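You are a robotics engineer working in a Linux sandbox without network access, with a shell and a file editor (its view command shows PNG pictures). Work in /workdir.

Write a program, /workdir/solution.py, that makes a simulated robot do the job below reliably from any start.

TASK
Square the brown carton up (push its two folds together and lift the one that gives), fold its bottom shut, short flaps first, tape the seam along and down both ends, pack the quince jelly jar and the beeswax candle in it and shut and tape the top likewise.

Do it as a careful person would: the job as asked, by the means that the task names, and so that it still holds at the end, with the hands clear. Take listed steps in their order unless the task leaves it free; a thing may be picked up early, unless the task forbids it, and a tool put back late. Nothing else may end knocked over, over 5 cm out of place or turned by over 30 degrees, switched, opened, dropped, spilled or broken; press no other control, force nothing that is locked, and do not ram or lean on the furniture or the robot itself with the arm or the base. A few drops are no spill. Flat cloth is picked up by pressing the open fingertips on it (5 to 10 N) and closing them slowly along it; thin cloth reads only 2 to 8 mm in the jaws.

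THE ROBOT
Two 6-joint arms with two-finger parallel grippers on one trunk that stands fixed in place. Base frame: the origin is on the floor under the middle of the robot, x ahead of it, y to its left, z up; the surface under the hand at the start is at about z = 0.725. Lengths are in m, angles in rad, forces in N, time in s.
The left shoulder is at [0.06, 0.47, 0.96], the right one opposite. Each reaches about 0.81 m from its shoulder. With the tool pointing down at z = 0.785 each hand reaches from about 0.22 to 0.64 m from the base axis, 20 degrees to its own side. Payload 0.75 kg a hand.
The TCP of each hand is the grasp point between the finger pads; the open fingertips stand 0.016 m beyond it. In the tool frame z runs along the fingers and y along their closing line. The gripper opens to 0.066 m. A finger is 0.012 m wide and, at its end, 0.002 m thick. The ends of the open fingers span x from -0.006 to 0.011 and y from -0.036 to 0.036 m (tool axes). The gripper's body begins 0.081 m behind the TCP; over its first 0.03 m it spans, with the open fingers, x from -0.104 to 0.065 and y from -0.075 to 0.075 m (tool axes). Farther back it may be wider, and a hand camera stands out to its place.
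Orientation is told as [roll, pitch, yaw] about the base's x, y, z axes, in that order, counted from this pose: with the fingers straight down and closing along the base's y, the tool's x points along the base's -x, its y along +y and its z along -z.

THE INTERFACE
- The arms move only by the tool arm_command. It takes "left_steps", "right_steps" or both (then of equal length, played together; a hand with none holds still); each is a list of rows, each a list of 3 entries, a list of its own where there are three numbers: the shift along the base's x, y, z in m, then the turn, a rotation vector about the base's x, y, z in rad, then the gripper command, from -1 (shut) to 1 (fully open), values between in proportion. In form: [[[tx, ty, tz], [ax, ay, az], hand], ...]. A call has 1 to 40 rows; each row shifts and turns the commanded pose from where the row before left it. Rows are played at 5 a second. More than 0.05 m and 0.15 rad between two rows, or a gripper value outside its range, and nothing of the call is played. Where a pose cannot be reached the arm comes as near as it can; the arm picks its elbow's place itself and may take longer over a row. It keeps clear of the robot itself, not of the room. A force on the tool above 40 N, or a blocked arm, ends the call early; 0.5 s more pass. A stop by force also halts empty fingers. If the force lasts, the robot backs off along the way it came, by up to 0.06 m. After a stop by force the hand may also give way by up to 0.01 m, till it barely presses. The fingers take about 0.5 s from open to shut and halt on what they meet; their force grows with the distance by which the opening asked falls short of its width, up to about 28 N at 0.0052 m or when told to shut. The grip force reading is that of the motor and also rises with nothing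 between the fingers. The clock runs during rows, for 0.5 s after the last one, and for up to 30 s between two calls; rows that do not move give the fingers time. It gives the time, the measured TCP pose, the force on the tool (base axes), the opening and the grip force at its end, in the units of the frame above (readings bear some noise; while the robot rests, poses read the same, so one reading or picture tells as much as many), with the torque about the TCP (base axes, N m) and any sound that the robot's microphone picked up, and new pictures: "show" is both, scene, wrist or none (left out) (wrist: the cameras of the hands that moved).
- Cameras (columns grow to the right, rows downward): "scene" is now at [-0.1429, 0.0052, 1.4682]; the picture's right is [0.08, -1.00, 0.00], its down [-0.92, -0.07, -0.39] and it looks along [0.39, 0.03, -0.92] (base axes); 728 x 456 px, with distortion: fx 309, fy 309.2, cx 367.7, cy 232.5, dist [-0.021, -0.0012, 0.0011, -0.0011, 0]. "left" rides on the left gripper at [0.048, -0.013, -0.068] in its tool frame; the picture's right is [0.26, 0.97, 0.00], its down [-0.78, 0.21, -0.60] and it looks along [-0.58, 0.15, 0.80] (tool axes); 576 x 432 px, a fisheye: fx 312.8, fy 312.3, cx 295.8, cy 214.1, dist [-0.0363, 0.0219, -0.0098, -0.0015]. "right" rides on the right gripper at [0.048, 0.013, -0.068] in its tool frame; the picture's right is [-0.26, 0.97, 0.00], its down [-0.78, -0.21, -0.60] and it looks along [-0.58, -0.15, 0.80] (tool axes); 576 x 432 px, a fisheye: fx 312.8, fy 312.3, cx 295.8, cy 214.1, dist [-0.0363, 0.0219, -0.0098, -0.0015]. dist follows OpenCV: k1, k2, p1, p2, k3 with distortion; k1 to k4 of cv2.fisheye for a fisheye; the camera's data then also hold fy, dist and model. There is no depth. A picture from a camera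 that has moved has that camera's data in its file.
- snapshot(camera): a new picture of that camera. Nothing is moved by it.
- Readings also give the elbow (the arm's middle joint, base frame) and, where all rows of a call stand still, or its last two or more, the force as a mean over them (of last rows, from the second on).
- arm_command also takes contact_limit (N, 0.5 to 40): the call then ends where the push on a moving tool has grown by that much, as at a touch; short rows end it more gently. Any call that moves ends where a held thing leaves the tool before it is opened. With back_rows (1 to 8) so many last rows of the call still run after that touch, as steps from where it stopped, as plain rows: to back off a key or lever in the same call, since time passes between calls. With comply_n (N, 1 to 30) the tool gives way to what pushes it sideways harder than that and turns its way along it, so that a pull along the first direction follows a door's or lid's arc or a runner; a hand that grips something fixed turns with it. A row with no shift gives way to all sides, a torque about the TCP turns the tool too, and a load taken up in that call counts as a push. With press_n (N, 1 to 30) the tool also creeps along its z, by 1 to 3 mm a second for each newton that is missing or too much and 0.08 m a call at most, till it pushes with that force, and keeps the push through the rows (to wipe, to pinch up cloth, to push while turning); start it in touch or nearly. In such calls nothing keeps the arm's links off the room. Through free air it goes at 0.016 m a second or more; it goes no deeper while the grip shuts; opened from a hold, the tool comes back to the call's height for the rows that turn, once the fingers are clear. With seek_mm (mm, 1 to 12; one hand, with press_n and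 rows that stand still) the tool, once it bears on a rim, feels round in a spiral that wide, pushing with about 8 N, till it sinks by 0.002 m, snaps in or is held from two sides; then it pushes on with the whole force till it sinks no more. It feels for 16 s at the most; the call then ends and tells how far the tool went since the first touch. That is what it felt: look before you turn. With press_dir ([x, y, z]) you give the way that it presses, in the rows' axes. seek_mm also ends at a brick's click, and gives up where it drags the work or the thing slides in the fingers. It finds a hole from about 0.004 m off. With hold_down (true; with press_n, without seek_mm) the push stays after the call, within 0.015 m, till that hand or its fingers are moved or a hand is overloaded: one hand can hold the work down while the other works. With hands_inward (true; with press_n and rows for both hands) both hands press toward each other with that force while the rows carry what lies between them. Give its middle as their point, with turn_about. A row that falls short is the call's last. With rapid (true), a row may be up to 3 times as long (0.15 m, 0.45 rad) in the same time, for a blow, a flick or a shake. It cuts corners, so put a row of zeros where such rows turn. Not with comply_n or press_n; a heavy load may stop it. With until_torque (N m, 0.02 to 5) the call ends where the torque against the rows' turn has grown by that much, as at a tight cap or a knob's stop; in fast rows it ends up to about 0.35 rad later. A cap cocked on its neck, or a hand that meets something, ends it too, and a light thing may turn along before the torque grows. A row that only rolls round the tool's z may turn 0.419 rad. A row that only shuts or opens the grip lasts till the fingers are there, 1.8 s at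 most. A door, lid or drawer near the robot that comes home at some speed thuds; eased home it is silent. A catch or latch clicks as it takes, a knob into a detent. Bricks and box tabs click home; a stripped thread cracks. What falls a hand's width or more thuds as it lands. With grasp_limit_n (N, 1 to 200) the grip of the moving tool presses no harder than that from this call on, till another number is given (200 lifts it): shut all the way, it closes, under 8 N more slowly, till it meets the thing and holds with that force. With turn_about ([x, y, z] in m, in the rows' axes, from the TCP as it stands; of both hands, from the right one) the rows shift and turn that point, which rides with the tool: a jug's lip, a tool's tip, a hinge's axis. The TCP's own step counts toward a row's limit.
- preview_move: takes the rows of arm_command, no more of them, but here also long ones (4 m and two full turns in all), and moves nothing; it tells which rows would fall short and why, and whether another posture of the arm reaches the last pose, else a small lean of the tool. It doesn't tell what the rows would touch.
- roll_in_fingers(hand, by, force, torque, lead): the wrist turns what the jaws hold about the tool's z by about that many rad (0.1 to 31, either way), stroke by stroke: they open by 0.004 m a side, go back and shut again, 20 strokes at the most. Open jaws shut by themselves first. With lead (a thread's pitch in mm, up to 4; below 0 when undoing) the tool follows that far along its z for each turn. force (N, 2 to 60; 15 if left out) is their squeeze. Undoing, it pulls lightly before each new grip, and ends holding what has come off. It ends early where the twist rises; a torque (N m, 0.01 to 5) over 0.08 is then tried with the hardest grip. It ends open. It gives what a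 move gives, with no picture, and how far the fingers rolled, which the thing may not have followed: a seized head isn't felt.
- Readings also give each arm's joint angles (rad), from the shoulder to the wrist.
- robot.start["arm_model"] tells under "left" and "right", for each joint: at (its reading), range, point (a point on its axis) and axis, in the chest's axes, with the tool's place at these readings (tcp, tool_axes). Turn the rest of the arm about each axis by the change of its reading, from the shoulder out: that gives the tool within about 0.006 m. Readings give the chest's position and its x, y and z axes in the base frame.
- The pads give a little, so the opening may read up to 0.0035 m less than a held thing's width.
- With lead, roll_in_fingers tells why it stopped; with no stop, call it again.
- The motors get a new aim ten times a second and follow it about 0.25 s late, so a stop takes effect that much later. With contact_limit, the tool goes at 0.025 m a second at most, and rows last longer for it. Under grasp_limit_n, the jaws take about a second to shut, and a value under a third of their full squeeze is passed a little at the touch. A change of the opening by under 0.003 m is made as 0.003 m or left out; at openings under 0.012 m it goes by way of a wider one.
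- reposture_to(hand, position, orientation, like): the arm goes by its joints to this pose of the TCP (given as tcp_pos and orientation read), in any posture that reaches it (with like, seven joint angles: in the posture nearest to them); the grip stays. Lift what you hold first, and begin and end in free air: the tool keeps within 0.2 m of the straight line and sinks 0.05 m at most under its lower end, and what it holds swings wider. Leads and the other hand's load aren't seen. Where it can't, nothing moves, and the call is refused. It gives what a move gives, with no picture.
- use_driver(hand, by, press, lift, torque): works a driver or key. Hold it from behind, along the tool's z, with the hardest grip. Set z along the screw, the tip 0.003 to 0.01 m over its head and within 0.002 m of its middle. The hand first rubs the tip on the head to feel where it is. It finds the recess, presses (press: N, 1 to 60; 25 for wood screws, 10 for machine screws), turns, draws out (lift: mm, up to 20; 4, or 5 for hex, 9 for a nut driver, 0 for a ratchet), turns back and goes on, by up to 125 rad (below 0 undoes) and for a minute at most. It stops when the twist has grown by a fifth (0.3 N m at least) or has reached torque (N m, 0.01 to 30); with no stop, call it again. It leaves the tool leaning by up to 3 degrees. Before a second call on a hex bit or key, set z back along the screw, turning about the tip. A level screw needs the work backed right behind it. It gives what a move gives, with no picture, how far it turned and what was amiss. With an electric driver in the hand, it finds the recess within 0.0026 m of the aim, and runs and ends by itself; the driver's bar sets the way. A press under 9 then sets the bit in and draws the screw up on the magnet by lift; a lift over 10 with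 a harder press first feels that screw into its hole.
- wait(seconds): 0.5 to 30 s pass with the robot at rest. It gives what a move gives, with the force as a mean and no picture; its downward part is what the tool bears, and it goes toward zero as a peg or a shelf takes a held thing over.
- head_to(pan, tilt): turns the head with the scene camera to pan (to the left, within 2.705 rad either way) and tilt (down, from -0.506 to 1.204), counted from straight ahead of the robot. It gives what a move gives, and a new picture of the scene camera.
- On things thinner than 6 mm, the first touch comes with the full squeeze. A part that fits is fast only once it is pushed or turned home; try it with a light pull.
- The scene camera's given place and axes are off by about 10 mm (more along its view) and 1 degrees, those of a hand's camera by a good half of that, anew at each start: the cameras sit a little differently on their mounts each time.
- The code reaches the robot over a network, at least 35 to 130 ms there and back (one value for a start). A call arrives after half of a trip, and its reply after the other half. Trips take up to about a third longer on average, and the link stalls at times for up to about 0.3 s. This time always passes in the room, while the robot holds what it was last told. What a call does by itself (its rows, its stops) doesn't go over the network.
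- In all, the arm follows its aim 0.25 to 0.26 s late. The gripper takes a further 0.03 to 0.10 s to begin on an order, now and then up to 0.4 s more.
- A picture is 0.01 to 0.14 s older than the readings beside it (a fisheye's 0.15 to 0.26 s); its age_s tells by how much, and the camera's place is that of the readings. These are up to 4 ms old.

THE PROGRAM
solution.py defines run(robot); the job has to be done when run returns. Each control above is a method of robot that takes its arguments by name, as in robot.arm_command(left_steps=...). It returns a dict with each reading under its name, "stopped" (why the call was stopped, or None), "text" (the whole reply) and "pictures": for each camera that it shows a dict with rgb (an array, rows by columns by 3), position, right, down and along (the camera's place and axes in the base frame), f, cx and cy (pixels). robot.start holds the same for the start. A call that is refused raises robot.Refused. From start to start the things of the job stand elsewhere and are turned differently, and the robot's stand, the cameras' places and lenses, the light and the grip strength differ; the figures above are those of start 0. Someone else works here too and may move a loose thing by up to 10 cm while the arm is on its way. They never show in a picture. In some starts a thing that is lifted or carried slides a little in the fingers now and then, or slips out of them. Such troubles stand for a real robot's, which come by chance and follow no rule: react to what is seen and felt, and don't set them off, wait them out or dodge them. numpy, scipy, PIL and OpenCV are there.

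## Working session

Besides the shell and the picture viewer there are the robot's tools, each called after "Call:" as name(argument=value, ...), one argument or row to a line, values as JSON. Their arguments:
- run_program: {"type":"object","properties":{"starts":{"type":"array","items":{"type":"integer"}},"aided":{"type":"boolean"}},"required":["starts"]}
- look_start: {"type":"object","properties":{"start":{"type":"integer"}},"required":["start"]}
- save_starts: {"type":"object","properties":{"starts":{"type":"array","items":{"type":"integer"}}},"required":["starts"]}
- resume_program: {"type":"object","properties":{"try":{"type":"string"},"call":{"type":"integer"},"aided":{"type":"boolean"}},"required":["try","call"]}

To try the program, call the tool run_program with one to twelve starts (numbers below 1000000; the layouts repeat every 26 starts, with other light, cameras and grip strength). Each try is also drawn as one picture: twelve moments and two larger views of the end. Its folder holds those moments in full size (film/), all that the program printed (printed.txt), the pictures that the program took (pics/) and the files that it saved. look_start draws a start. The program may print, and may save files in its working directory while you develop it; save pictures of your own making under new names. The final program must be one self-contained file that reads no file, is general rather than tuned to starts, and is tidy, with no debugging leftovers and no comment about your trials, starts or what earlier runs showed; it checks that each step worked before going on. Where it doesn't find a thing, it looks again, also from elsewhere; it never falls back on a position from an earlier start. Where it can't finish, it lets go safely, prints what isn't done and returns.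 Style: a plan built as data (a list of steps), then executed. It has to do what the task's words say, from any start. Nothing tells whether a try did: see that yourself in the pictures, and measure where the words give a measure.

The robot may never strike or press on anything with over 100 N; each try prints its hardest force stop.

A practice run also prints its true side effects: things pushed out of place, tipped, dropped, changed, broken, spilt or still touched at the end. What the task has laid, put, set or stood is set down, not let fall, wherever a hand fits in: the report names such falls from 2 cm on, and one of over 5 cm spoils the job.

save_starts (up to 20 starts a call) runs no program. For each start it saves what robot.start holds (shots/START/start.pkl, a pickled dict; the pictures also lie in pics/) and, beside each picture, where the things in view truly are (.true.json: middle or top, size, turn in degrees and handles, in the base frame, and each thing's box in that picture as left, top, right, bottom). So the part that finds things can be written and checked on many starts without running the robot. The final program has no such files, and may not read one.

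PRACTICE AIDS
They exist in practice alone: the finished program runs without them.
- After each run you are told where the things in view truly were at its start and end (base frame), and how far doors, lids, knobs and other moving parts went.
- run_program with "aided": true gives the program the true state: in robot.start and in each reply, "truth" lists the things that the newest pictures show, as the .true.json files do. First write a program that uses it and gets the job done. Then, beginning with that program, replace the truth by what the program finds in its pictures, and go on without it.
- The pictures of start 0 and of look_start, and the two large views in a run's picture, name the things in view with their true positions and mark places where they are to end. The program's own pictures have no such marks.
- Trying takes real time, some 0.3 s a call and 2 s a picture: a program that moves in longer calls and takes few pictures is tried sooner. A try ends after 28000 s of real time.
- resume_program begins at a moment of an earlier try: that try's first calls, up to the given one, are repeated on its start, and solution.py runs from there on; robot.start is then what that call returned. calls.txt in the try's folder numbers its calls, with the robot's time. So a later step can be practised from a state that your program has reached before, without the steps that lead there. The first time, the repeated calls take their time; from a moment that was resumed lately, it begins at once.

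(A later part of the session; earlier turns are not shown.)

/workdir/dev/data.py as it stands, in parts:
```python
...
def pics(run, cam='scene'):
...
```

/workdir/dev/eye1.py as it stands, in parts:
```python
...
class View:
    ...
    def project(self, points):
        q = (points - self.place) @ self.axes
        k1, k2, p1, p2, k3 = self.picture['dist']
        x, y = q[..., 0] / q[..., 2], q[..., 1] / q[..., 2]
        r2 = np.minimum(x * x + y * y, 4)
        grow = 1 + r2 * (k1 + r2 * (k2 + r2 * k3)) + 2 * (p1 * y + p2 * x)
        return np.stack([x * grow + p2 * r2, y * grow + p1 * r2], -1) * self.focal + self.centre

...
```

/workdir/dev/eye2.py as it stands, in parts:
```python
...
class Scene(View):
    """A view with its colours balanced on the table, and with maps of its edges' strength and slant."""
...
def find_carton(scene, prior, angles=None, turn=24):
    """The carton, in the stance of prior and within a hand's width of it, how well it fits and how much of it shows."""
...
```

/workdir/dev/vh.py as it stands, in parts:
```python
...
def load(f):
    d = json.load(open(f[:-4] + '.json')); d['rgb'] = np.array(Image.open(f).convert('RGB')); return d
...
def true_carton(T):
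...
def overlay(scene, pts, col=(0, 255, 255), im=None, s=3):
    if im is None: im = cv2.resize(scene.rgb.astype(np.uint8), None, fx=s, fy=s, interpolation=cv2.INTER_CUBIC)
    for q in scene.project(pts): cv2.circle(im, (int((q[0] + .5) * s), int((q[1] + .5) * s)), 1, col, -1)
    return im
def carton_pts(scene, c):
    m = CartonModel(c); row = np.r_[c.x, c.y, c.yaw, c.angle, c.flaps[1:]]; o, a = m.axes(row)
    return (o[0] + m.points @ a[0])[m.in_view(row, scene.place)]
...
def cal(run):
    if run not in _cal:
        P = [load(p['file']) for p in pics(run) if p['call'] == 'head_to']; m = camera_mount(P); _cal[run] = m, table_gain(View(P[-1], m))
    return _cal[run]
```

```bash
cd /workdir/dev; cat job4.py job5.py full.py r1.py logwrap.py res.py
```

```text
    def gun_stages(self, home):
        stages = (45, -4, 0), (52, -10, 0), (60, -20, 0), (67, -33, 0), (74, -50, .02), (82, -70, .04), (90, -90, .06)
        return [holding(*gun_raised(*home, *stage), self.in_hand).moved(force=(GUN_WEIGHT if stage[2] else 2) * Z) for stage in stages]

    def sight_gun(self):
        """Sees how the gun truly lies to the hand as it is read."""
        at = self.arms.at('right')
        roller, axes = self.eyes.held_gun(at.p + at.R @ self.in_hand[0], at.R @ self.in_hand[1])
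        self.in_hand = at.R.T @ (roller - at.p), at.R.T @ axes
        self.arms.load['right'] = GUN_WEIGHT, self.in_hand[0] + self.in_hand[1] @ GUN_MASS

    def take_gun(self):
        """Lifts the gun's handle in a loose grip, so that it swivels, and then stands the gun up."""
        arms = self.arms

        def turned(gun, about):
            """The gun turned about a point of its own, till the wrist can reach the way that it lies."""
            handle = gun[0] + Rz(gun[1]) @ GUN_GRIP - SH['right']
            yaw = min(gun[1], np.arctan2(handle[1], handle[0]) - rad(12))
            return gun[0] + (Rz(gun[1]) - Rz(yaw)) @ about, yaw
        seen = self.eyes.gun()
        for _ in range(4):
            grasp = holding(*gun_raised(*turned(seen, GUN_GRIP), 0), gun_in_hand(0))
            arms.travel({'right': grasp.moved(.2 * Z, grip=1)})
            before, seen = seen, self.eyes.gun()
            if np.linalg.norm(seen[0] - before[0]) < .012 and abs(seen[1] - before[1]) < .1:
                break
        home = turned(before, GUN_NOSE)
        arms.place({'right': grasp.moved(.055 * Z)}, .003)
        arms.place({'right': grasp}, step=.015)
        arms.set_grip({'right': -1}, 8, grasp_limit_n=12)
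        arms.show('grip', 'right')  #D
        arms.move({'right': [holding(*gun_raised(*home, a), gun_in_hand(a)).moved(force=2 * Z) for a in np.linspace(5, SWIVEL, 8)]}, step=.015)
        arms.set_grip({'right': -1}, 5, grasp_limit_n=200)
        self.gun_home, self.in_hand = turned(before, GUN_MASS), gun_in_hand(SWIVEL)
        arms.move({'right': self.gun_stages(home)}, step=.015)
        arms.goal['right'] = arms.goal['right'].moved()
        self.sight_gun()
        arms.world(gun=self.in_hand)  #D

    def return_gun(self):
        arms, home = self.arms, self.gun_home
        stages = self.gun_stages(home)[::-1]
        arms.place({'right': stages[0].moved()}, .003, step=.02)
        self.sight_gun()
        stages = self.gun_stages(home)[::-1]
        arms.goal['right'], arms.load['right'] = arms.goal['right'].moved(force=GUN_WEIGHT * Z), None
        arms.move({'right': stages}, step=.012)
        arms.show('nose down', 'right'); arms.snap()  #D
        arms.set_grip({'right': -1}, 4, grasp_limit_n=12)
        arms.move({'right': [holding(*gun_raised(*home, a), gun_in_hand(a)).moved(force=2 * (a > 0) * Z) for a in np.linspace(SWIVEL - 3, 0, 8)]}, step=.012)
        arms.show('down', 'right'); arms.snap()  #D
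        arms.set_grip({'right': 1}, 4, grasp_limit_n=200)
        arms.world(gun=None, box=None)  #D
        self.in_hand = None
        arms.shift('right', .15 * Z, step=.02)
        self.rest(['right'])

    def gun_at(self, point, lean, force=(0, 0, 0)):
        return {'right': holding(point, gun_rolling(-self.carton.u, lean), self.in_hand, force)}

    def roller(self):
        at = self.arms.at('right')
        return at.p + at.R @ self.in_hand[0]

    def told(self, tag):  #D
        arms, ahead = self.arms, -self.carton.u; v = self.roller() - self.carton.top; F = arms.force('right')  #D
        print(tag, '%4.0f %3.0f %4.0f' % (v @ ahead * 1e3, v @ np.cross(Z, ahead) * 1e3, v[2] * 1e3), 'F %.0f %.0f' % (F @ ahead, F[2]), 'op', arms.opening('right'), ''.join(s[0] for s in arms.sounds))  #D

    def roll(self, start, end, into, lean, force, enough=99):
        """Presses the roller on at start, rolls it to end or till enough pieces have been heard to stick, and lifts it.
        Tells how many have stuck since the strip last parted."""
        arms, off, along, heard = self.arms, start - .014 * into, unit(end - start), len(self.arms.sounds)

        def stuck():
            return ' '.join(arms.sounds[heard:]).split('snap')[-1].count('rip')
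        arms.place(self.gun_at(np.r_[off[:2], max(off[2], self.carton.on_seam(0, .008)[2])], lean), .004, step=.015, turn=.07)
        self.sight_gun()
        arms.place(self.gun_at(off, lean), step=.012, turn=.07)
        depth = 0.
        for _ in range(3):
            arms.move(self.gun_at(start + depth * into, lean, force * into), step=.004)
            self.told('press')  #D
            gap = np.clip((self.roller() - start) @ into - depth, -.01, .01)
            gap *= not self.eyes.mock  #D
            if abs(gap) < .003:
                break
            depth += .8 * gap
        before = self.roller()
        self.sight_gun()
        depth += (self.roller() - before) @ into
        aim = (self.roller() - start) @ along
        count, due = stuck(), aim + (CELL + .002 if stuck() else .6 * CELL)
        while count < enough and aim < (end - start) @ along + .009:
            left = (end - self.roller()) @ along
            if left < .002:
                break
            if (self.roller() - start) @ along > due and force < 12:
                force += 2
                print('harder', force)  #D
            else:
                aim += np.clip(left, .004, .008)
            arms.move(self.gun_at(start + aim * along + depth * into, lean, force * into), step=.003, turn=.03)
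            if stuck() != count:
                count, due = stuck(), (self.roller() - start) @ along + CELL + .002
        self.told('rolled'); arms.sounds += ['rip'] * 9 * self.eyes.mock  #D
        last = start + (self.roller() - start) @ along * along + depth * into
        arms.move(in_turn([self.gun_at(last - up * into, lean) for up in (0, .016)]), step=.006)
        return stuck()

    def lay(self, pieces, start, end, into, lean, enough=99):
        """Rolls till at least so many pieces stick in one pass: if need be again, harder, and from a little elsewhere."""
        along = unit(end - start)
        for force, back, aside in ((7, 0, 0), (9, .007, 0), (9, -.005, .008), (9, .007, -.008), (9, 0, .015), (9, 0, -.015)):
            shift = aside * self.carton.d
            if self.roll(start + shift - back * along, end + shift, into, lean, force, enough) >= pieces:
                return
        raise Trouble('the tape would not stick')

    def tape_far_end(self):
        arms, box = self.arms, self.carton
        arms.world(box=(box.top - .085 * Z, np.column_stack([box.u, box.d, Z]), np.array([.1035, .068, .085])))  #D
        arms.move(self.gun_at(box.on_seam(-.15) - .1 * box.d, -8), step=.02)
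        self.lay(3, box.on_end(1, .039), box.on_end(1, .004), -box.u, -8)
        arms.move(self.gun_at(box.on_seam(-.128, .014), -8), step=.01)
        arms.sounds.clear()

    def tape_seam(self):
        """Once the first pieces keep the flaps down, the left hand makes way."""
        arms, box = self.arms, self.carton
        self.lay(3, box.on_seam(-.093), box.on_seam(-.042), -Z, 13)
        hand = arms.at('left')
        arms.move({'left': [hand, hand.moved(.02 * Z), hand.moved(.05 * Z - .06 * box.u + .14 * box.d)]}, step=.008)
        arms.travel({'left': Way([.34, .24, 1.], self.beside_seam(0)['left'].R, grip=0)})
        self.lay(6, box.on_seam(-.05), box.on_seam(.058), -Z, 15)
        self.lay(3, box.on_seam(.05), box.on_seam(.094), -Z, NEAR_LEAN)

    def beside_seam(self, back, force=0.):
        box = self.carton
        R = leaning(rad(42), -box.d, box.u)
        return {'left': eased('left', tip_at(box.top + .015 * box.u + .042 * box.d + .002 * Z - back * R[:, 2], R, -force * Z, 0))}

    def tape_near_end(self):
        """The left hand keeps the carton in its place. At the end the gun is drawn off, which cuts the strip."""
        arms, box = self.arms, self.carton
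        arms.place(self.beside_seam(.04), .004)
        arms.move(in_turn([self.beside_seam(.004), self.beside_seam(0, 12)]), step=.006)
        arms.show('held', 'left')  #D
        self.lay(2, box.on_end(-1, .005), box.on_end(-1, .044), box.u, NEAR_LEAN, 3)
        print('whole', 'snap' not in arms.sounds)  #D
        arms.move(in_turn([self.gun_at(box.on_end(-1, down) - out * box.u, lean) for out, down, lean in ((.025, .04, 40), (.05, .03, 30), (.055, -.035, 22))]), step=.008, turn=.06)
        arms.move(self.gun_at(box.on_seam(.14, .02) - .13 * box.d, 10), step=.015)
        if self.eyes.mock: arms.sounds += ['snap']  #D
        if arms.sounds[-1] != 'snap':
            raise Trouble('the tape was not cut')
        arms.move(in_turn([self.beside_seam(0), self.beside_seam(.06)]), step=.008)
        self.rest(['left'])
        self.look(taped=True)

    def clasp(self, spot, pitch, place, tipped):
        """Takes the inverted carton by its end walls between the pads of the outer fingers, and sets it down
        at place, tipped away from the robot. spot: how far toward the far wall and the top from its middle."""
        arms = self.arms

        def between(box, k, lift=0., force=0., gap=0., up=0.):
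            now, angle = box.toward(place, k), k * rad(tipped)
            A = Rz(now.yaw + np.pi / 2) @ Ry(angle)
            middle = np.array([now.x, now.y, TABLE + HEIGHT['inverted'] * np.cos(angle) + (WIDE + CARD) / 2 * np.sin(angle) + lift])
            ways = {}
            for h in HANDS:
                out, R = -SIDE[h] * Y, Ry(rad(pitch)) @ leaning(rad(22), SIDE[h] * Y, Y)
                point = [spot[0], 0, spot[1]] + (LONG / 2 + .002 + gap) * out + .033 * SIDE[h] * R[:, 1]
                ways[h] = tip_at(middle + A @ point + up * (Z - .4 * X), A @ R, -force * A @ out, 1)
            return ways
        box = self.hover(lambda box: between(box, 0, gap=.07, up=.06))
        arms.place(between(box, 0, gap=.015), .003)
        arms.move(in_turn([between(box, 0), between(box, 0, 0, SQUEEZE), between(box, 0, .012, SQUEEZE)]), step=.005)
        arms.show('clamped'); arms.snap()  #D
        arms.move(in_turn([between(box, k, .018, SQUEEZE) for k in np.linspace(.05, .5, 6)]), step=.01, turn=.06)
        arms.show('half'); arms.snap()  #D
        arms.move(in_turn([between(box, k, .018, SQUEEZE) for k in np.linspace(.58, 1, 6)]), step=.01, turn=.06)
        arms.show('carried'); arms.snap()  #D
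        arms.move(in_turn([between(box, 1, -.006, SQUEEZE), between(box, 1, -.002)]), step=.006)
        arms.show('down'); arms.snap()  #D
        arms.move(in_turn([between(box, 1, gap=.015), {h: eased(h, way) for h, way in between(box, 1, gap=.025, up=.05).items()}]), step=.012)
        self.carton = place
        arms.world(carton=place)  #D
        self.rest()
        self.look()

    def straighten(self):
        self.clasp((0, WALL / 2 - .014), -15, self.carton.but(x=.44, y=0., yaw=-np.pi / 2), 0)

    def lay_down(self):
        """Tips the inverted carton, so that it lies with its open end toward the robot."""
        self.clasp((-WIDE / 2 + .012, -.015), -63, Carton('lying', .45, 0., -np.pi / 2, taped=True), 90)

    def pack(self, name, side):
        """Sets a thing on the carton's floor, on its far (1) or near (-1) side. The hand's camera faces the free side."""
        arms, height = self.arms, ITEMS[name]

        def holding_top(foot, box, up=0., grip=None):
            across = side * np.cross(Z, box.u)
            return {'left': Way(foot + (height - .002 + up) * Z, leaning(rad(8), across, np.cross(Z, across)), grip=grip)}
        seen = self.eyes.item(name)
        for _ in range(4):
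            foot = np.r_[seen[:2], TRAY]
            arms.travel(holding_top(foot, self.carton, .09, 1))
            seen = self.eyes.item(name)
            if np.linalg.norm(seen[:2] - foot[:2]) < .012:
                break
        arms.place(holding_top(foot, self.carton, .035))
        arms.show('over', 'left'); arms.snap('left')  #D
        arms.place(holding_top(foot, self.carton), step=.012)
        arms.snap('left')  #D
        arms.set_grip({'left': -1}, 7, grasp_limit_n=14)
        arms.show('grip', 'left')  #D
        arms.move(in_turn([holding_top(foot, self.carton, .02), holding_top(foot, self.carton, .19)]), step=.02)
        box = self.look()
        floor = np.r_[(box.c + side * .029 * np.cross(Z, box.u))[:2], TABLE + .005]
        arms.place(holding_top(floor, box, .19), step=.025)
        arms.show('above', 'left'); arms.snap('left'); arms.snap()  #D
        arms.place(holding_top(floor, box, .03), step=.015)
        arms.touch('left', .045)
        arms.show('down', 'left'); arms.snap('left'); arms.snap()  #D
        arms.set_grip({'left': 1}, 4, grasp_limit_n=200)
        arms.move(holding_top(floor, box, .15), step=.02)
        print(arms.snap('left') and arms.T[name])  #D
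TAPE = ['fold_short', 'fold_long', 'hold_shut', 'take_gun', 'tape_far_end', 'tape_seam', 'tape_near_end', 'return_gun']
def run(robot):
    play(robot, ['begin', 'square', ('stand', 'inverted')] + TAPE + ['straighten', 'lay_down', ('stand', 'upright'), ('pack', 'quince jelly jar', 1), ('pack', 'beeswax candle', -1), 'rest'] + TAPE + ['rest', 'look'])
def run(robot):
    play(robot, ['fold_long', 'hold_shut', 'take_gun', 'tape_far_end', 'tape_seam', 'tape_near_end', 'return_gun'])


import pickle as _pk
_run = run
class _Log:
    def __init__(s, r):
        s._r = r; s.start = r.start; s.Refused = r.Refused; s.log = [('start', {}, s._strip(r.start))]
    def _strip(s, r):
        r = dict(r); r['pictures'] = {c: {k: (v if k != 'rgb' else int(np.asarray(v, np.int64).sum())) for k, v in p.items()} for c, p in (r.get('pictures') or {}).items()}; return r
    def __getattr__(s, n):
        def f(**kw):
            r = getattr(s._r, n)(**kw); s.log.append((n, kw, s._strip(r))); return r
        return f
def run(robot):
    import sys, traceback
    L = _Log(robot); mock = getattr(robot, 'mock', False) is True
    if mock: return _run(L)
    out = sys.stdout; sys.stdout = open('log.txt', 'w', buffering=1); note = ''
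    try: _run(L)
    except Exception as e:
        note = 'EXC %r at %s' % (e, ' '.join(f'{f.name}:{f.lineno}' for f in traceback.extract_tb(e.__traceback__)[2:])); print(note)
    finally:
        sys.stdout = out; _pk.dump(L.log, open('log.pkl', 'wb')); _pk.dump(STATES, open('states.pkl', 'wb'))
        print(*[l[:160] for l in open('log.txt').read().split('\n') if l.startswith(('EXC', '>>', 'Not done', 'Done'))][-12:], sep='\n')
"""python3 res.py RUN [STEPNAME|CALL] -> ord.py with the state after that step; without, lists the steps"""
import sys, pickle, glob
run = glob.glob('/workdir/runs/' + sys.argv[1] + '*')[0]
calls = [(int(l.split()[0]), float(l.split()[1]), l.split()[3]) for l in open(run + '/calls.txt') if l.split()[0].isdigit()]
S = pickle.load(open(run + '/states.pkl', 'rb'))
def call_at(t): return min((c for c in calls if c[2] == 'wait'), key=lambda c: abs(c[1] - t))[0]
if len(sys.argv) < 3:
    print([(v['after'], t, call_at(t)) for t, v in S.items() if 'after' in v]); sys.exit()
if sys.argv[2].isdigit(): t = [c[1] for c in calls if c[0] == int(sys.argv[2])][0]; k = min(S, key=lambda x: abs(x - t)); n = sys.argv[2]
else: k = [t for t, v in S.items() if v.get('after') == sys.argv[2]][-1]; n = call_at(k)
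print('try', run.split('/')[-1], 'call', n, 't', k); open('/workdir/dev/ord.py', 'w').write('RESUME = %r\n' % pickle.dumps(S[k]))
```

```bash
cd /workdir/dev; cat eye1.py eye2.py vh.py data.py t21.py dbg.py
```

```text
BOARD = np.array([-.241, .168, .591, .851])


def blurred(image, sigma):
    return cv2.GaussianBlur(image, (0, 0), sigma)


def pixels(image, uv):
    """The image's values at rows of places between its pixels; nought outside it."""
    uv = uv.astype(np.float32)
    return cv2.remap(image, uv[..., 0], uv[..., 1], cv2.INTER_LINEAR)


class View:
    """A picture of the scene camera. mount: how far the camera is shifted and turned, in its own axes."""

    def __init__(self, picture, mount):
        self.picture, self.rgb = picture, np.asarray(picture['rgb'], np.float32)
        axes = Rot.from_matrix(np.column_stack([picture[k] for k in ('right', 'down', 'along')])).as_matrix()
        self.place, self.axes = picture['position'] + axes @ mount[:3], axes @ rot(mount[3:])
        self.focal, self.centre = np.array([picture['f'], picture['fy']]), np.array([picture['cx'], picture['cy']])

    def project(self, points):
        q = (points - self.place) @ self.axes
        k1, k2, p1, p2, k3 = self.picture['dist']
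        x, y = q[..., 0] / q[..., 2], q[..., 1] / q[..., 2]
        r2 = np.minimum(x * x + y * y, 4)
        grow = 1 + r2 * (k1 + r2 * (k2 + r2 * k3)) + 2 * (p1 * y + p2 * x)
        return np.stack([x * grow + p2 * r2, y * grow + p1 * r2], -1) * self.focal + self.centre

    def on_plane(self, uv, z):
        lens = np.array([[self.focal[0], 0, self.centre[0]], [0, self.focal[1], self.centre[1]], [0, 0, 1]])
        xy = cv2.undistortPoints(np.array(uv, float).reshape(-1, 1, 2), lens, np.array(self.picture['dist'], float))[:, 0]
        rays = np.c_[xy, np.ones(len(xy))] @ self.axes.T
        return self.place + rays * ((z - self.place[2]) / rays[:, 2:])

    def inside(self, uv, margin=2):
        return ((uv > margin) & (uv < np.array(self.rgb.shape[1::-1]) - 1 - margin)).all(-1)

    def across(self, points, tangents):
        """Where points of edges lie in the picture, and the way across the edges there."""
        uv = self.project(points)
        along = self.project(points + .001 * tangents) - uv
        return uv, along[..., ::-1] * [1, -1] / (np.linalg.norm(along, axis=-1, keepdims=True) + 1e-9)


def board_outline():
    back, front, side, top = BOARD
    corners = np.array([[front, side, top], [front, -side, top], [back, -side, top], [back, side, top]])
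    sides = list(zip(corners, np.roll(corners, -1, 0)))
    return np.vstack([np.linspace(a, b, 74)[2:-2] for a, b in sides]), np.repeat([unit(b - a) for a, b in sides], 70, 0)


def board_edges(view, reach):
    """Points of the outline of the robot's black board, where they are seen, and the way across the edge there."""
    points, tangents = board_outline()
    uv, out = view.across(points, tangents)
    offsets = np.arange(-reach, reach + .1, .25)
    ahead = ((points - view.place) @ view.axes[:, 2] > .2) & view.inside(uv, reach + 1)
    points, uv, out = points[ahead], uv[ahead], out[ahead]
    profile = pixels(blurred(view.rgb, .7), uv[:, None] + offsets[:, None] * out[:, None])
    if reach > 5:
        hue = profile / (profile.sum(-1, keepdims=True) + 20)
        hue -= hue.mean(-1, keepdims=True)
        coloured = np.linalg.norm(hue - np.median(hue[:, :8], (0, 1)), axis=-1) > .05
        found, good = offsets[coloured.argmax(1)], coloured.any(1) & ~coloured[:, 0]
    else:
        energy = (np.diff(profile, axis=1) ** 2).sum(-1) ** 2
        found, good = energy @ (offsets[1:] - .125) / (energy.sum(1) + 1e-9), energy.max(1) > 6 * energy[:, [0, -1]].max(1) + 4
    return points[good], (uv + found[:, None] * out)[good], out[good]


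def camera_mount(pictures):
    """How the scene camera truly sits, from the outline of the robot's own board."""
    mount = np.zeros(6)
    for reach in (28, 10, 3, 3):
        seen = [board_edges(View(picture, mount), reach) for picture in pictures]

        def misses(mount):
            off = [((View(picture, mount).project(points) - uv) * out).sum(1) for picture, (points, uv, out) in zip(pictures, seen)]
            return np.r_[np.concatenate(off) / (reach / 10), mount / [.02, .02, .03, .04, .04, .04]]
        mount = least_squares(misses, mount, loss='cauchy' if reach < 20 else 'soft_l1', x_scale=.01).x
    return mount


TABLE_COLOUR, TAPE = np.array([230, 190, 145]), .048


class Scene(View):
    """A view with its colours balanced on the table, and with maps of its edges' strength and slant."""

    def __init__(self, picture, mount, gain):
        super().__init__(picture, mount)
        red, green, blue = np.moveaxis(blurred(self.rgb * np.float32(gain), .7), -1, 0)
        self.light = red + green + blue
        self.warm, self.green = (red - blue) / (self.light + 40), (green - red) / (self.light + 40)
        grey = (np.abs(self.warm - .02) < .06) & (np.abs(self.green + .02) < .035) & (self.light < 500)
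        self.robot = cv2.morphologyEx(grey.astype(np.uint8), cv2.MORPH_OPEN, np.ones((4, 4), np.uint8))
        hidden = cv2.dilate(self.robot, np.ones((6, 6), np.uint8)).astype(np.float32)
        down, right = np.gradient(np.dstack([np.log(self.light + 60), 5 * self.warm, 3 * self.green]), axis=(0, 1))
        slant = blurred(np.dstack([(right * right - down * down).sum(-1), 2 * (right * down).sum(-1)]), .8)
        energy = np.linalg.norm(slant, axis=-1, keepdims=True) + 1e-9
        slant *= np.log1p(energy / .02 ** 2) ** .6 / energy * (1 - hidden[..., None])
        fine = np.dstack([slant, hidden]).astype(np.float32)
        self.maps = fine, blurred(fine, 1.3), blurred(fine, 2.5)

    def edginess(self, points, tangents, level):
        """For rows of points on edges: how well the picture bears each out, and how far it is hidden."""
        uv, n = self.across(points, tangents)
        a, b, hidden = np.moveaxis(pixels(self.maps[level], uv), -1, 0)
        return a * (n[..., 0] ** 2 - n[..., 1] ** 2) + 2 * b * n[..., 0] * n[..., 1], hidden


def table_gain(view):
    spots = np.stack(np.meshgrid(np.linspace(.28, .62, 30), np.linspace(-.45, .45, 40), [TABLE]), -1).reshape(1, -1, 3)
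    seen = pixels(blurred(view.rgb, 1), view.project(spots))[0]
    return TABLE_COLOUR / np.median(seen[(seen[:, 0] > 1.1 * seen[:, 1]) & (seen[:, 0] > 110)], 0)


def climb(score, start, spread, levels=(2, 2, 1, 1, 1, 0, 0, 0, 0, 0, 0, 0), count=160):
    """The best parameters near start. score takes rows of them and how blurred a picture to use."""
    draw, mean, cov = np.random.default_rng(0), np.array(start, float), np.diag(np.square(spread) + 1e-12)
    for level in levels:
        tried = mean + draw.standard_normal((count, len(mean))) @ np.linalg.cholesky(cov).T
        best = tried[np.argsort(-score(tried, level))[:count // 8]] - mean
        mean, cov = mean + best.mean(0), .25 * cov + .75 * best.T @ best / len(best)
    return mean


def peaks(tried, scores, apart, count):
    """The best few rows that lie apart from each other."""
    found = []
    for _ in range(count):
        found.append(tried[scores.argmax()])
        scores = np.where((np.abs(tried - found[-1]) < apart).all(1), -np.inf, scores)
    return found


def grid(*axes):
    return np.stack(np.meshgrid(*axes), -1).reshape(-1, len(axes))


class CartonModel:
    """The carton's panels and edges, as sums of its axes u, d and t, its walls' normals and its flaps' ways."""

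    def __init__(self, carton):
        self.stance = carton.stance
        u, d, t, short, long, *flaps = np.eye(9)
        other_shut = carton.stance == 'upright' or (carton.stance == 'lying' and carton.taped)
        self.panels, lines = [], []
        for i, (side, is_long) in enumerate(((-1, 0), (1, 0), (-1, 1), (1, 1))):
            way, half, out = (u, LONG / 2, side * long) if is_long else (d, WIDE / 2, side * short)
            middle = side * (WIDE / 2 * d if is_long else LONG / 2 * u) + CARD / 2 * out
            corner = middle - half * way - WALL / 2 * t
            self.panels.append((corner, 2 * half * way, WALL * t))
            if is_long:
                lines += [(corner + k * LONG * u + CARD / 2 * (2 * k - 1) * short, WALL * t, 1) for k in (0, 1)]
            ends = (1, flaps[i], carton.flaps[i] > .3), (-1, -out if other_shut else -t, other_shut)
            for end, flap, folded in ends:
                inset = 0 if is_long else .004
                hinge, width = middle + end * (WALL / 2 - inset) * t - (half - .002) * way, 2 * (half - .002) * way
                lines.append((hinge, width, 1 if folded else .4))
                if end > 0 or not other_shut:
                    self.panels.append((hinge, width, FLAP * flap))
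                    lines += [(hinge, FLAP * flap, 1), (hinge + width, FLAP * flap, 1), (hinge + FLAP * flap, width, 1)]
        if carton.taped and carton.stance != 'lying':
            for edge in (-TAPE / 2 * d, TAPE / 2 * d):
                start = edge + (WALL + CARD) / 2 * t - (LONG / 2 + CARD) * u
                lines += [(start, (LONG + 2 * CARD) * u, 1), (start, -3 * CELL * t, 1)]
        samples = [(a + k * b, b / np.abs(b).max(), weight) for a, b, weight in lines
                   for n in [int(np.abs(b).max() / .011)] for k in (np.arange(n) + .5) / n]
        self.points, self.tangents, self.weights = map(np.array, zip(*samples))

    def axes(self, rows):
        """rows: x, y, yaw, angle, and the folds of the short flaps, the near one and the far one."""
        x, y, yaw, angle, *folds = (column[:, None] for column in np.atleast_2d(rows).T)
        u, level = np.cos(yaw) * X + np.sin(yaw) * Y, np.cos(yaw) * Y - np.sin(yaw) * X
        up = Z + 0 * u
        long, t, z = (up, -level, CARD + WIDE / 2 * np.sin(angle)) if self.stance == 'lying' else (level, up, HEIGHT[self.stance])
        d, short = np.cos(angle) * u + np.sin(angle) * long, np.sin(angle) * u - np.cos(angle) * long
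        flaps = [np.cos(fold) * t - np.sin(fold) * out for fold, out in zip([folds[0]] + folds, (-short, short, -long, long))]
        return (x * X + y * Y + (TABLE + z) * Z)[:, None], np.stack([u, d, t, short, long] + flaps, 1)

    def in_view(self, row, eye):
        """Which of the edges' points no panel hides."""
        centre, axes = (a[0] for a in self.axes(row))
        points, seen = centre + self.points @ axes, True
        rays = eye - points
        for corner, a, b in np.array(self.panels) @ axes:
            normal = np.cross(a, b)
            far = (centre + corner - points) @ normal / (rays @ normal + 1e-12)
            on = (points + far[:, None] * rays - centre - corner) @ np.linalg.pinv([a, b])
            seen &= ~((far > .003) & (np.abs(on - .5) < .5).all(1))
        return seen

    def scorer(self, scene, row, every=1):
        """Scores rows of parameters by the edges that are in view at this one."""
        k = np.flatnonzero(self.in_view(row, scene.place))[::every]

        def score(rows, level, hidden_worth=.4):
            centre, axes = self.axes(rows)
            edge, hidden = scene.edginess(centre + self.points[k] @ axes, self.tangents[k] @ axes, level)
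            return (edge + hidden_worth * hidden) @ self.weights[k] / self.weights[k].sum()
        return score

    def fit(self, scene, row, spread):
        row = climb(self.scorer(scene, row, 2), row, spread, (2, 1, 1, 1, 0, 0))
        row = climb(self.scorer(scene, row), row, .3 * spread, (0,) * 6)
        return self.scorer(scene, row)(row, 0)[0], row

    def sheared(self, row, angle, side):
        """The row with another angle, the near or the far wall staying in its place."""
        new = row + np.r_[0, 0, 0, angle, 0, 0, 0]
        new[:2] += side * WIDE / 2 * (self.axes(new)[1][0, 1] - self.axes(row)[1][0, 1])[:2]
        return new


def find_carton(scene, prior, angles=None, turn=24):
    """The carton, in the stance of prior and within a hand's width of it, how well it fits and how much of it shows."""
    model, folds = CartonModel(prior), prior.flaps[1:]
    loose = np.where((folds > .3) & (np.abs(folds - np.pi / 2) > .1), .1, .02) * (prior.stance != 'lying')

    def best(starts):
        fits = [model.fit(scene, row, np.r_[.004, .004, .035, .04 * (row[3] > .1), loose]) for row in starts]
        return max(fits, key=lambda fit: fit[0])[1]
    starts = [np.r_[prior.x, prior.y, prior.yaw, prior.angle, folds]]
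    shifts = np.arange(-.12, .121, .008)
    for angle in angles or prior.angle + np.array([-.14, 0, .14] if prior.angle > .2 else [0]):
        tried = grid(prior.x + shifts, prior.y + shifts, prior.yaw + rad(np.arange(-turn, turn + 1, 6)), [angle], *folds[:, None])
        scores = model.scorer(scene, tried[len(tried) // 2], 3)(tried, 2)
        starts += peaks(tried, scores, np.r_[.02, .02, .2, np.ones(4)], 2)
    row = best(starts)
    if row[3] > .1:
        row = best([row] + [model.sheared(np.r_[row[:4], folds], angle, side) for angle in (-.12, .12) for side in (-1, 1)])
    score = model.scorer(scene, row)
    edge, shown = score(row, 0, 0)[0], 1 - (score(row, 0, 1) - score(row, 0, 0))[0]
    return prior.but(x=row[0], y=row[1], yaw=row[2], angle=max(row[3], rad(2)), flaps=row[[4, 4, 5, 6]]), edge / max(shown, .1), shown
import numpy as np, cv2, json, glob, pickle, time, sys
from PIL import Image
from scipy.optimize import least_squares
from scipy.spatial import cKDTree
np.set_printoptions(precision=3, suppress=True, linewidth=200)
import os
for _f in ['kin.py', 'arms.py', 'model.py', 'job1.py'] + sorted(glob.glob('/workdir/dev/eye[0-9].py')): exec(compile(open(os.path.join('/workdir/dev', _f)).read(), _f, 'exec'))
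from data import pics
def load(f):
    d = json.load(open(f[:-4] + '.json')); d['rgb'] = np.array(Image.open(f).convert('RGB')); return d
def shot(n):
    f = f'/workdir/shots/{n}/pics/000_scene.png'; T = json.load(open(f[:-4] + '.true.json')); T = T if isinstance(T, list) else T['things']
    return load(f), {x['name'].replace('brown carton ', ''): x for x in T}
def true_carton(T):
    exs = [s * np.array(T[n]['axis']) for n, s in (('front bottom flap', -1), ('back bottom flap', 1), ('front top flap', 1), ('back top flap', -1)) if n in T]
    eys = [-np.array(T[n]['axis']) for n in ('left wall', 'back wall', 'right wall') if n in T]
    w = [T[n]['now'] for n in ('left wall', 'right wall') if n in T] + [180 - T[n]['now'] for n in ('back wall',) if n in T]
    if not exs or not eys or 'brown carton' not in T: return None
    ex = unit(np.mean(exs, 0)); ey = np.mean(eys, 0); ey = unit(ey - ex * (ey @ ex)); ez = np.cross(ex, ey); th = rad(w[0])
    d = np.cos(th) * ex + np.sin(th) * ez; c = np.array(T['brown carton']['centre']) + .0018 * ez + .0645 * d
    g = lambda n, e, df=0: rad(T[f'{n} {e} flap']['now']) if f'{n} {e} flap' in T else df
    if abs(ez[2]) > .998:
        u = ex if ex[1] < 0 else -ex; d = d if d[2] > 0 else -d
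        return Carton('lying', c[0], c[1], np.arctan2(u[1], u[0]), np.arccos(u @ d), taped=g('front', 'bottom') > 1.4 or g('back', 'bottom') > 1.4)
    if abs(ey[2]) > .998:
        st = 'inverted' if ey[2] < 0 else 'upright'; e = 'bottom' if st == 'inverted' else 'top'
        u = ex if ex[1] < 0 else -ex; far = np.cross(Z, u); lo = ('front', 'back') if d @ far > 0 else ('back', 'front'); d = d if d @ far > 0 else -d
        l = [g(lo[0], e, g(lo[1], e)), g(lo[1], e, g(lo[0], e))]; s = g('left', e, g('right', e, 1.8 if max(l) > .3 else 0))
        return Carton(st, c[0], c[1], np.arctan2(u[1], u[0]), np.arccos(u @ d), [s, s] + l)
def overlay(scene, pts, col=(0, 255, 255), im=None, s=3):
    if im is None: im = cv2.resize(scene.rgb.astype(np.uint8), None, fx=s, fy=s, interpolation=cv2.INTER_CUBIC)
    for q in scene.project(pts): cv2.circle(im, (int((q[0] + .5) * s), int((q[1] + .5) * s)), 1, col, -1)
    return im
def carton_pts(scene, c):
    m = CartonModel(c); row = np.r_[c.x, c.y, c.yaw, c.angle, c.flaps[1:]]; o, a = m.axes(row)
    return (o[0] + m.points @ a[0])[m.in_view(row, scene.place)]
_cal = {}
def cal(run):
    if run not in _cal:
        P = [load(p['file']) for p in pics(run) if p['call'] == 'head_to']; m = camera_mount(P); _cal[run] = m, table_gain(View(P[-1], m))
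    return _cal[run]
"""Pictures of a run, with their step, truth and the hands' readings."""
import pickle, glob, os, numpy as np, json
from PIL import Image
def pics(run, cam='scene'):
    d = glob.glob('/workdir/runs/' + run + '*')[0]
    L = pickle.load(open(d + '/log.pkl', 'rb')); S = pickle.load(open(d + '/states.pkl', 'rb'))
    ends = sorted((t, v['after']) for t, v in S.items() if 'after' in v)
    cache = d + f'/sums_{cam}.pkl'
    if not os.path.exists(cache): pickle.dump({int(np.asarray(Image.open(f).convert('RGB'), np.int64).sum()): f for f in glob.glob(d + f'/pics/*_{cam}.png')}, open(cache, 'wb'))
    sums = pickle.load(open(cache, 'rb')); out = []; last = None
    for i, (n, kw, r) in enumerate(L):
        if 'left_tcp_pos' in r: last = r
        p = r.get('pictures', {}).get(cam)
        if p and p['rgb'] in sums:
            t = last['clock']
            out.append(dict(file=sums[p['rgb']], call=n, kw=kw, t=t, step=next((s for e, s in ends if e >= t), '?'), last=last,
                            truth={x['name'].replace('brown carton ', ''): x for x in r.get('truth') or []}))
    return out
from vh import *
rng=np.random.default_rng(1); rows={}; bad=[]
for run in sys.argv[1:]:
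    m,g=cal(run)
    for p in pics(run):
        if p['call']!='snapshot' or p['step'] in ('tape_far_end','tape_seam','return_gun','take_gun','pack'): continue
        c=true_carton(p['truth']); L=p['last']
        if c is None or (max(np.linalg.norm(L[h+'_ft_force']) for h in HANDS)>6 and p['step']!='hold_shut') or (c.stance=='lying' and .1<c.angle<.9) or c.flaps[0]>2.3: continue
        if c.stance!='lying' and p['step'] in ('straighten','lay_down','look','tape_near_end'): c=c.but(taped=True)
        if c.angle<.1: c=c.but(angle=rad(2))
        t0=time.time(); sc=Scene(load(p['file']),m,g)
        pr=c.but(x=c.x+rng.uniform(-.06,.06),y=c.y+rng.uniform(-.06,.06),yaw=c.yaw+rng.uniform(-.2,.2),angle=c.angle+(c.angle>.2)*rng.uniform(-.1,.1),flaps=np.where(c.flaps>.3,c.flaps+rng.uniform(-.05,.05),0))
        f,q,sh=find_carton(sc,pr)
        e=np.r_[(f.x-c.x)*1e3,(f.y-c.y)*1e3,np.degrees(np.r_[f.yaw-c.yaw,f.angle-c.angle,(f.flaps-c.flaps)[1:]]),q,sh,time.time()-t0]
        key=(c.stance,'flat' if c.angle<.2 else '',*(np.degrees(c.flaps[1:3])/45).round().astype(int).tolist()); rows.setdefault(key,[]).append(e)
        if np.abs(e[:2]).max()>5 or abs(e[2])>2.5: print('BAD',run,p['file'][-13:-10],p['step'],key,e.round(2)); bad.append(overlay(sc,carton_pts(sc,f),s=2)[200:680,500:980])
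for k,v in rows.items(): v=np.array(v); print(k,len(v),'med',np.median(v,0).round(2),'sd',v.std(0)[:7].round(1),'minq %.2f minsh %.2f'%(v[:,7].min(),v[:,8].min()))
if bad: Image.fromarray(np.hstack(bad[:3])).save('/workdir/v/a.png')
import pickle, copy
STATES = {}
def _pack(v):
    if isinstance(v, Way): return ('__way', v.p.copy(), v.R.copy(), v.wrench.copy(), v.grip)
    if type(v).__name__ == 'Carton': return ('__carton', {n: getattr(v, n) for n in ('stance', 'x', 'y', 'yaw', 'angle', 'flaps', 'taped')})
    if isinstance(v, dict): return {k: _pack(x) for k, x in v.items()}
    return copy.deepcopy(v)
def _unpack(v):
    if isinstance(v, tuple) and len(v) == 5 and isinstance(v[0], str) and v[0] == '__way': return Way(v[1], v[2], v[3][:3], v[4], v[3][3:])
    if isinstance(v, tuple) and len(v) == 2 and isinstance(v[0], str) and v[0] == '__carton': return Carton(**v[1])
    if isinstance(v, dict): return {k: _unpack(x) for k, x in v.items()}
    return v
np.set_printoptions(precision=3, suppress=True, linewidth=200)
class Dbg(Arms):
    quiet = False
    def __init__(s, robot):
        s.T = {}; s.now = {}; s.sounds = []; super().__init__(robot); s.note(robot.start)
        if 'RESUME' in globals(): s.__dict__.update(_unpack(pickle.loads(RESUME)))
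        if getattr(robot._r, 'mock', 0) is True: robot._r.pose = {h: (s.order[h].p, s.order[h].R) for h in HANDS}
    def note(s, r):
        if r.get('truth'):
            s.now = {t['name'].replace('brown carton ', ''): t for t in r['truth']}; s.T.update(s.now)
        for l in r.get('text', '').split('\n'):
            if 'out of reach' in l or 'sound' in l.lower() or 'heard' in l.lower(): print('   !!!' if 'reach' in l else '   ))', l[:200])
        if r.get('stopped'): print('   STOP', r['stopped'][:110])
        if hasattr(s, 'lead'): STATES[round(r.get('clock', s.last['clock']), 1)] = _pack({k: v for k, v in s.__dict__.items() if k not in ('robot', 'last', 'now', 'job')})
        return super().note(r)
    def world(s, **kw):
        if s.last.get('mock') or getattr(s.robot._r, 'mock', 0) is True: s.robot._r.world(**kw)
    def show(s, tag, *hs):
        for h in hs or HANDS:
            a, g = s.at(h), s.goal[h]
            print(tag, h[0], 't', s.last['clock'], *([np.degrees(joints(s.last, h)).round()] if s.last.get('mock') else []), 'p', a.p, 'e', np.round((a.p - g.p) * 1000), np.round(np.degrees(rvec(a.R @ g.R.T))), 'F', s.last[h + '_ft_force'], 'op', s.opening(h))
    def snap(s, c='scene', say=True):
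        r = s.note(s.robot.snapshot(camera=c))
        if say and r.get('truth'): s.state()
        return r['pictures'][c]
    def state(s):
        T = s.now; g = lambda n: ('%.0f' % (T[n]['now'] + 0.01)) if n in T else '?'
        w = [T[n]['now'] for n in ('left wall', 'right wall') if n in T] + [180 - T[n]['now'] for n in ('back wall',) if n in T]
        o = ['wall', '%.0f' % w[0] if w else '?']
        for e in ('bottom', 'top'): o += [e[0] + '[' + ' '.join(g(f'{k} {e} flap') for k in ('left', 'right', 'front', 'back')) + ']']
        for n, t in T.items():
            if n == 'brown carton' or ('tape gun' in n and getattr(s, 'gun', 0)): o.append(f"{n[-3:]} {t['centre']} y{t['yaw']} t{t['tilt']}")
            elif 'tape' in n and 'gun' not in n: o.append(str(t))
        print('   TRUE', *o)
def cpose(b):
    T = b.now; exs = []; eys = []
    for n, s in (('front bottom flap', -1), ('back bottom flap', 1), ('front top flap', 1), ('back top flap', -1)):
        if n in T: exs.append(s * np.array(T[n]['axis']))
    for n in ('left wall', 'back wall', 'right wall'):
        if n in T: eys.append(-np.array(T[n]['axis']))
    ex = unit(np.mean(exs, 0)); ey = np.mean(eys, 0); ey = unit(ey - ex * (ey @ ex)); ez = np.cross(ex, ey)
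    w = [T[n]['now'] for n in ('left wall', 'right wall') if n in T] + [180 - T[n]['now'] for n in ('back wall',) if n in T]
    th = rad(w[0]); c = np.array(T['brown carton']['centre']) + .0018 * ez + .0645 * (np.cos(th) * ex + np.sin(th) * ez)
    return c, np.column_stack([ex, ey, ez]), th
def stand(b):
    if getattr(b, 'expect', None) and b.last.get('mock'): return b.expect
    b.snap(); c, C, th = cpose(b); ex = unit(C[:, 0] * [1, 1, 0])
    if ex[1] > 0: ex = -ex
    return c + .0507 * Z, ex, np.cross(Z, ex)
def play(robot, steps, **state):
    """Runs steps, and keeps the whole state after each, to be resumed from."""
    j = Job(robot); j.arms.__dict__.pop('after', None); j.__dict__.update(_unpack(j.arms.__dict__.pop('jobstate', {}))); j.eyes.__dict__.update(_unpack(j.arms.__dict__.pop('eyestate', {}))); j.__dict__.update(state)
    if j.carton is not None: j.eyes.began = 1
    for st in steps:
        name, *args = st if isinstance(st, tuple) else (st,)
        print('==== STEP', name, *args, 't', j.arms.last['clock'])
        getattr(j, name)(*args)
        j.arms.wait(.5); t = round(j.arms.last['clock'], 1)
        STATES[t]['jobstate'] = _pack({k: v for k, v in j.__dict__.items() if k not in ('arms', 'eyes')})
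        STATES[t]['eyestate'] = _pack({k: v for k, v in j.eyes.__dict__.items() if k not in ('arms', 'b', 'robot')})
        STATES[t]['after'] = name
    return j
```

```bash
cd /workdir/dev; ls ../runs | tail -22; python3 t21.py 078_start7 078_start15 077_start2 2>&1 | tail -30
```

```text
071_start0
072_start0
073_start0
074_start12
074_start2
074_start4
074_start7
075_start15
075_start2
075_start4
075_start9
076_start15
076_start2
076_start4
076_start9
077_start2
077_start4
077_start9
078_start15
078_start7
079_start15
080_start15
BAD 078_start7 164 stand ('lying', '', 0, 0) [  4.48  12.78   0.69 -13.18   0.     0.     0.     1.41   0.78   0.93]
BAD 078_start7 172 stand ('inverted', '', 0, 0) [-0.75 10.77  0.7   8.33  1.02 -2.27 -0.87  2.01  0.99  1.03]
BAD 078_start7 356 straighten ('inverted', '', 2, 2) [ -1.68   6.23  -0.82   8.09 -24.93  15.08   8.03   1.74   0.94   0.94]
BAD 078_start7 464 fold_short ('upright', '', 3, 0) [ -1.34   8.28  -0.51   6.78 -31.04  -3.58  -0.96   1.69   0.87   0.7 ]
BAD 078_start15 132 stand ('lying', '', 0, 0) [92.65  4.98  3.18 18.26  0.    0.    0.    1.33  0.88  0.93]
BAD 078_start15 138 stand ('inverted', '', 0, 0) [ 12.46 -13.55  -2.15  -9.17  -3.38   3.62 -15.21   1.76   0.99   1.1 ]
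BAD 078_start15 140 stand ('inverted', '', 0, 0) [ -1.59 -14.    -1.71  -9.84   1.58  -1.63  -1.97   2.     0.99   1.01]
BAD 077_start2 079 stand ('inverted', '', 0, 0) [ -1.72 -11.17  -2.75  -9.05   2.58  -1.52  -0.61   1.98   0.96   0.94]
('lying', 'flat', 0, 0) 35 med [-0.13  0.09  0.3   0.   -0.    0.    0.    1.6   0.98  0.27] sd [0.9 1.1 0.6 0.  0.  0.  0. ] minq 1.38 minsh 0.88
('lying', '', 0, 0) 11 med [-0.56  1.16  0.16 -0.54 -0.    0.    0.    1.63  0.88  0.94] sd [27.   4.2  0.9  7.   0.   0.   0. ] minq 1.28 minsh 0.62
('inverted', '', 0, 0) 10 med [-1.14 -2.36 -0.05 -0.94  1.3  -2.05 -1.02  2.11  1.    1.01] sd [4.1 7.3 1.4 5.5 2.3 2.  4.4] minq 1.76 minsh 0.96
('inverted', '', 3, 0) 6 med [-0.73  0.41  0.12  1.27 -3.55 -2.4  -1.32  2.07  0.96  0.94] sd [1.  1.6 0.9 1.5 6.9 0.9 1.1] minq 1.89 minsh 0.89
('inverted', '', 2, 0) 2 med [-0.74 -0.74 -0.07  1.03 -5.56 -2.37 -1.26  2.18  1.    1.05] sd [0.1 0.1 0.  0.2 0.2 0.2 0. ] minq 2.16 minsh 1.00
('inverted', '', 2, 1) 2 med [-1.34 -1.12  0.12  0.07 -4.22 -2.5  -1.85  2.1   1.    0.99] sd [0.5 0.3 0.1 0.  2.5 0.2 0. ] minq 2.09 minsh 1.00
('inverted', '', 2, 2) 5 med [-1.06  0.14 -0.05  0.26  2.07  6.89  4.02  1.76  0.94  0.94] sd [ 2.3  2.8  1.   3.2 18.4 12.8  4.6] minq 1.47 minsh 0.83
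('upright', '', 0, 0) 1 med [-2.76 -0.16  0.18 -0.61 -1.19 -2.57 -1.87  2.12  1.    0.89] sd [0. 0. 0. 0. 0. 0. 0.] minq 2.12 minsh 1.00
('upright', '', 3, 0) 1 med [ -1.34   8.28  -0.51   6.78 -31.04  -3.58  -0.96   1.69   0.87   0.7 ] sd [0. 0. 0. 0. 0. 0. 0.] minq 1.69 minsh 0.87
('upright', '', 2, 0) 1 med [-0.78 -0.75  0.63  0.16 -3.03 -3.9  -1.38  2.08  1.    0.74] sd [0. 0. 0. 0. 0. 0. 0.] minq 2.08 minsh 1.00
('upright', '', 2, 1) 1 med [-1.94 -2.23  0.34  0.52 -1.29 -1.39 -2.01  2.04  1.    0.64] sd [0. 0. 0. 0. 0. 0. 0.] minq 2.04 minsh 1.00
('upright', '', 2, 2) 2 med [-1.12 -0.25  1.21 -0.11 -0.06 -3.84 -0.72  1.62  0.97  0.81] sd [0.3 1.4 0.9 0.3 3.4 1.2 0.1] minq 1.31 minsh 0.94
```

View /workdir/v/a.png

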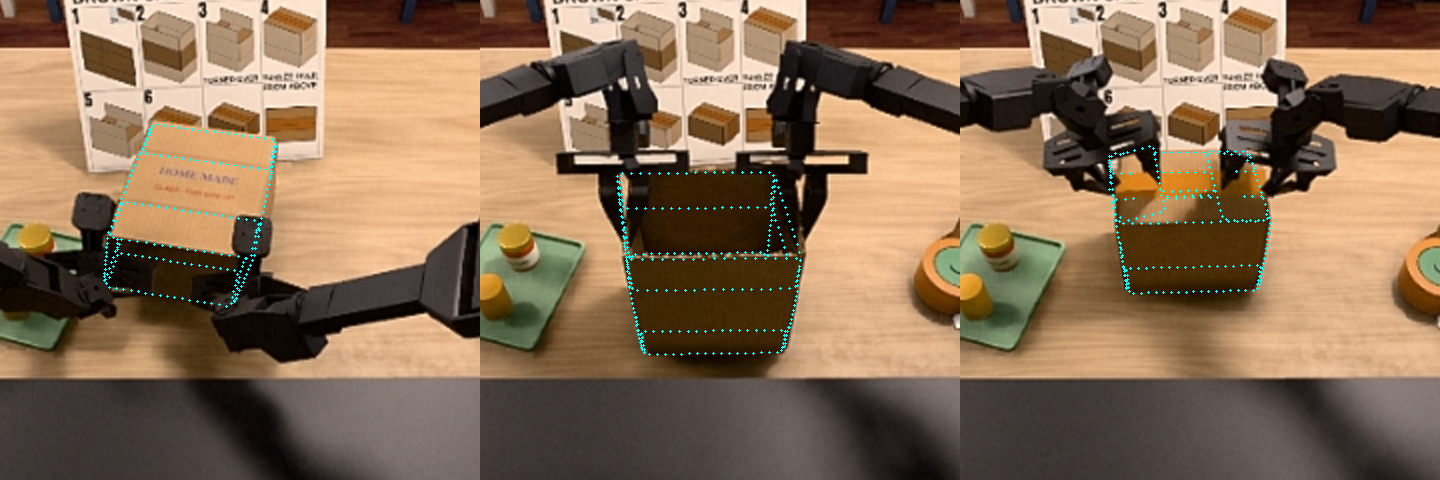

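```bash
cd /workdir/dev; cat > t22.py <<'E'
from vh import *
ims=[]
for run,n in (('078_start15','140'),('077_start2','079'),('078_start15','132')):
    m,g=cal(run)
    p=[p for p in pics(run) if p['file'][-13:-10]==n][0]
    c=true_carton(p['truth']); sc=Scene(load(p['file']),m,g)
    f,q,sh=find_carton(sc,c)
    print(run,n,p['step'],c.x,c.y,np.degrees([c.yaw,c.angle]),'|',f.x,f.y,np.degrees([f.yaw,f.angle]),q, {k:v.get('now') for k,v in p['truth'].items() if 'now' in v})
    im=overlay(sc,carton_pts(sc,f),s=3); im=overlay(sc,carton_pts(sc,c),(255,0,0),im,s=3)
    u=sc.project(c.c)*3; ims.append(im[int(u[1])-280:int(u[1])+220,int(u[0])-230:int(u[0])+230])
Image.fromarray(np.hstack(ims)).save('/workdir/v/a.png')
E
python3 t22.py
```

```text
078_start15 140 stand 0.3302588828072461 0.006810269611915531 [-87.709  85.7  ] | 0.32877960939098866 -0.007051214440953439 [-89.733  75.91 ] 1.9781599133541306 {'left bottom flap': 0.5, 'right bottom flap': -0.6, 'left wall': 85.7, 'right wall': 85.7, 'front bottom flap': 0.7, 'back bottom flap': 0.0, 'back wall': 94.3, 'left top flap': 0.2, 'front top flap': 0.2, 'back top flap': 0.5}
077_start2 079 stand 0.33829985819249 0.008900234107470786 [-90.573  90.5  ] | 0.3391402306856625 0.015666889496451935 [-92.067  97.628] 1.9079526806963838 {'left bottom flap': -0.7, 'right bottom flap': -1.0, 'left wall': 90.5, 'right wall': 90.4, 'front bottom flap': 0.4, 'back bottom flap': 0.0, 'back wall': 89.6, 'left top flap': 0.0, 'front top flap': 0.1, 'back top flap': 0.6}
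078_start15 132 stand 0.4712030349831077 0.013901578154283022 [-77.905  86.4  ] | 0.5638700139531205 0.01872988854719811 [-74.762 104.81 ] 1.3249447884122756 {'left bottom flap': -0.3, 'right bottom flap': 2.1, 'left wall': 86.4, 'right wall': 86.4, 'front bottom flap': 0.7, 'back bottom flap': 0.0, 'back wall': 93.6, 'left top flap': 0.2, 'front top flap': 0.0, 'back top flap': 0.1}
```

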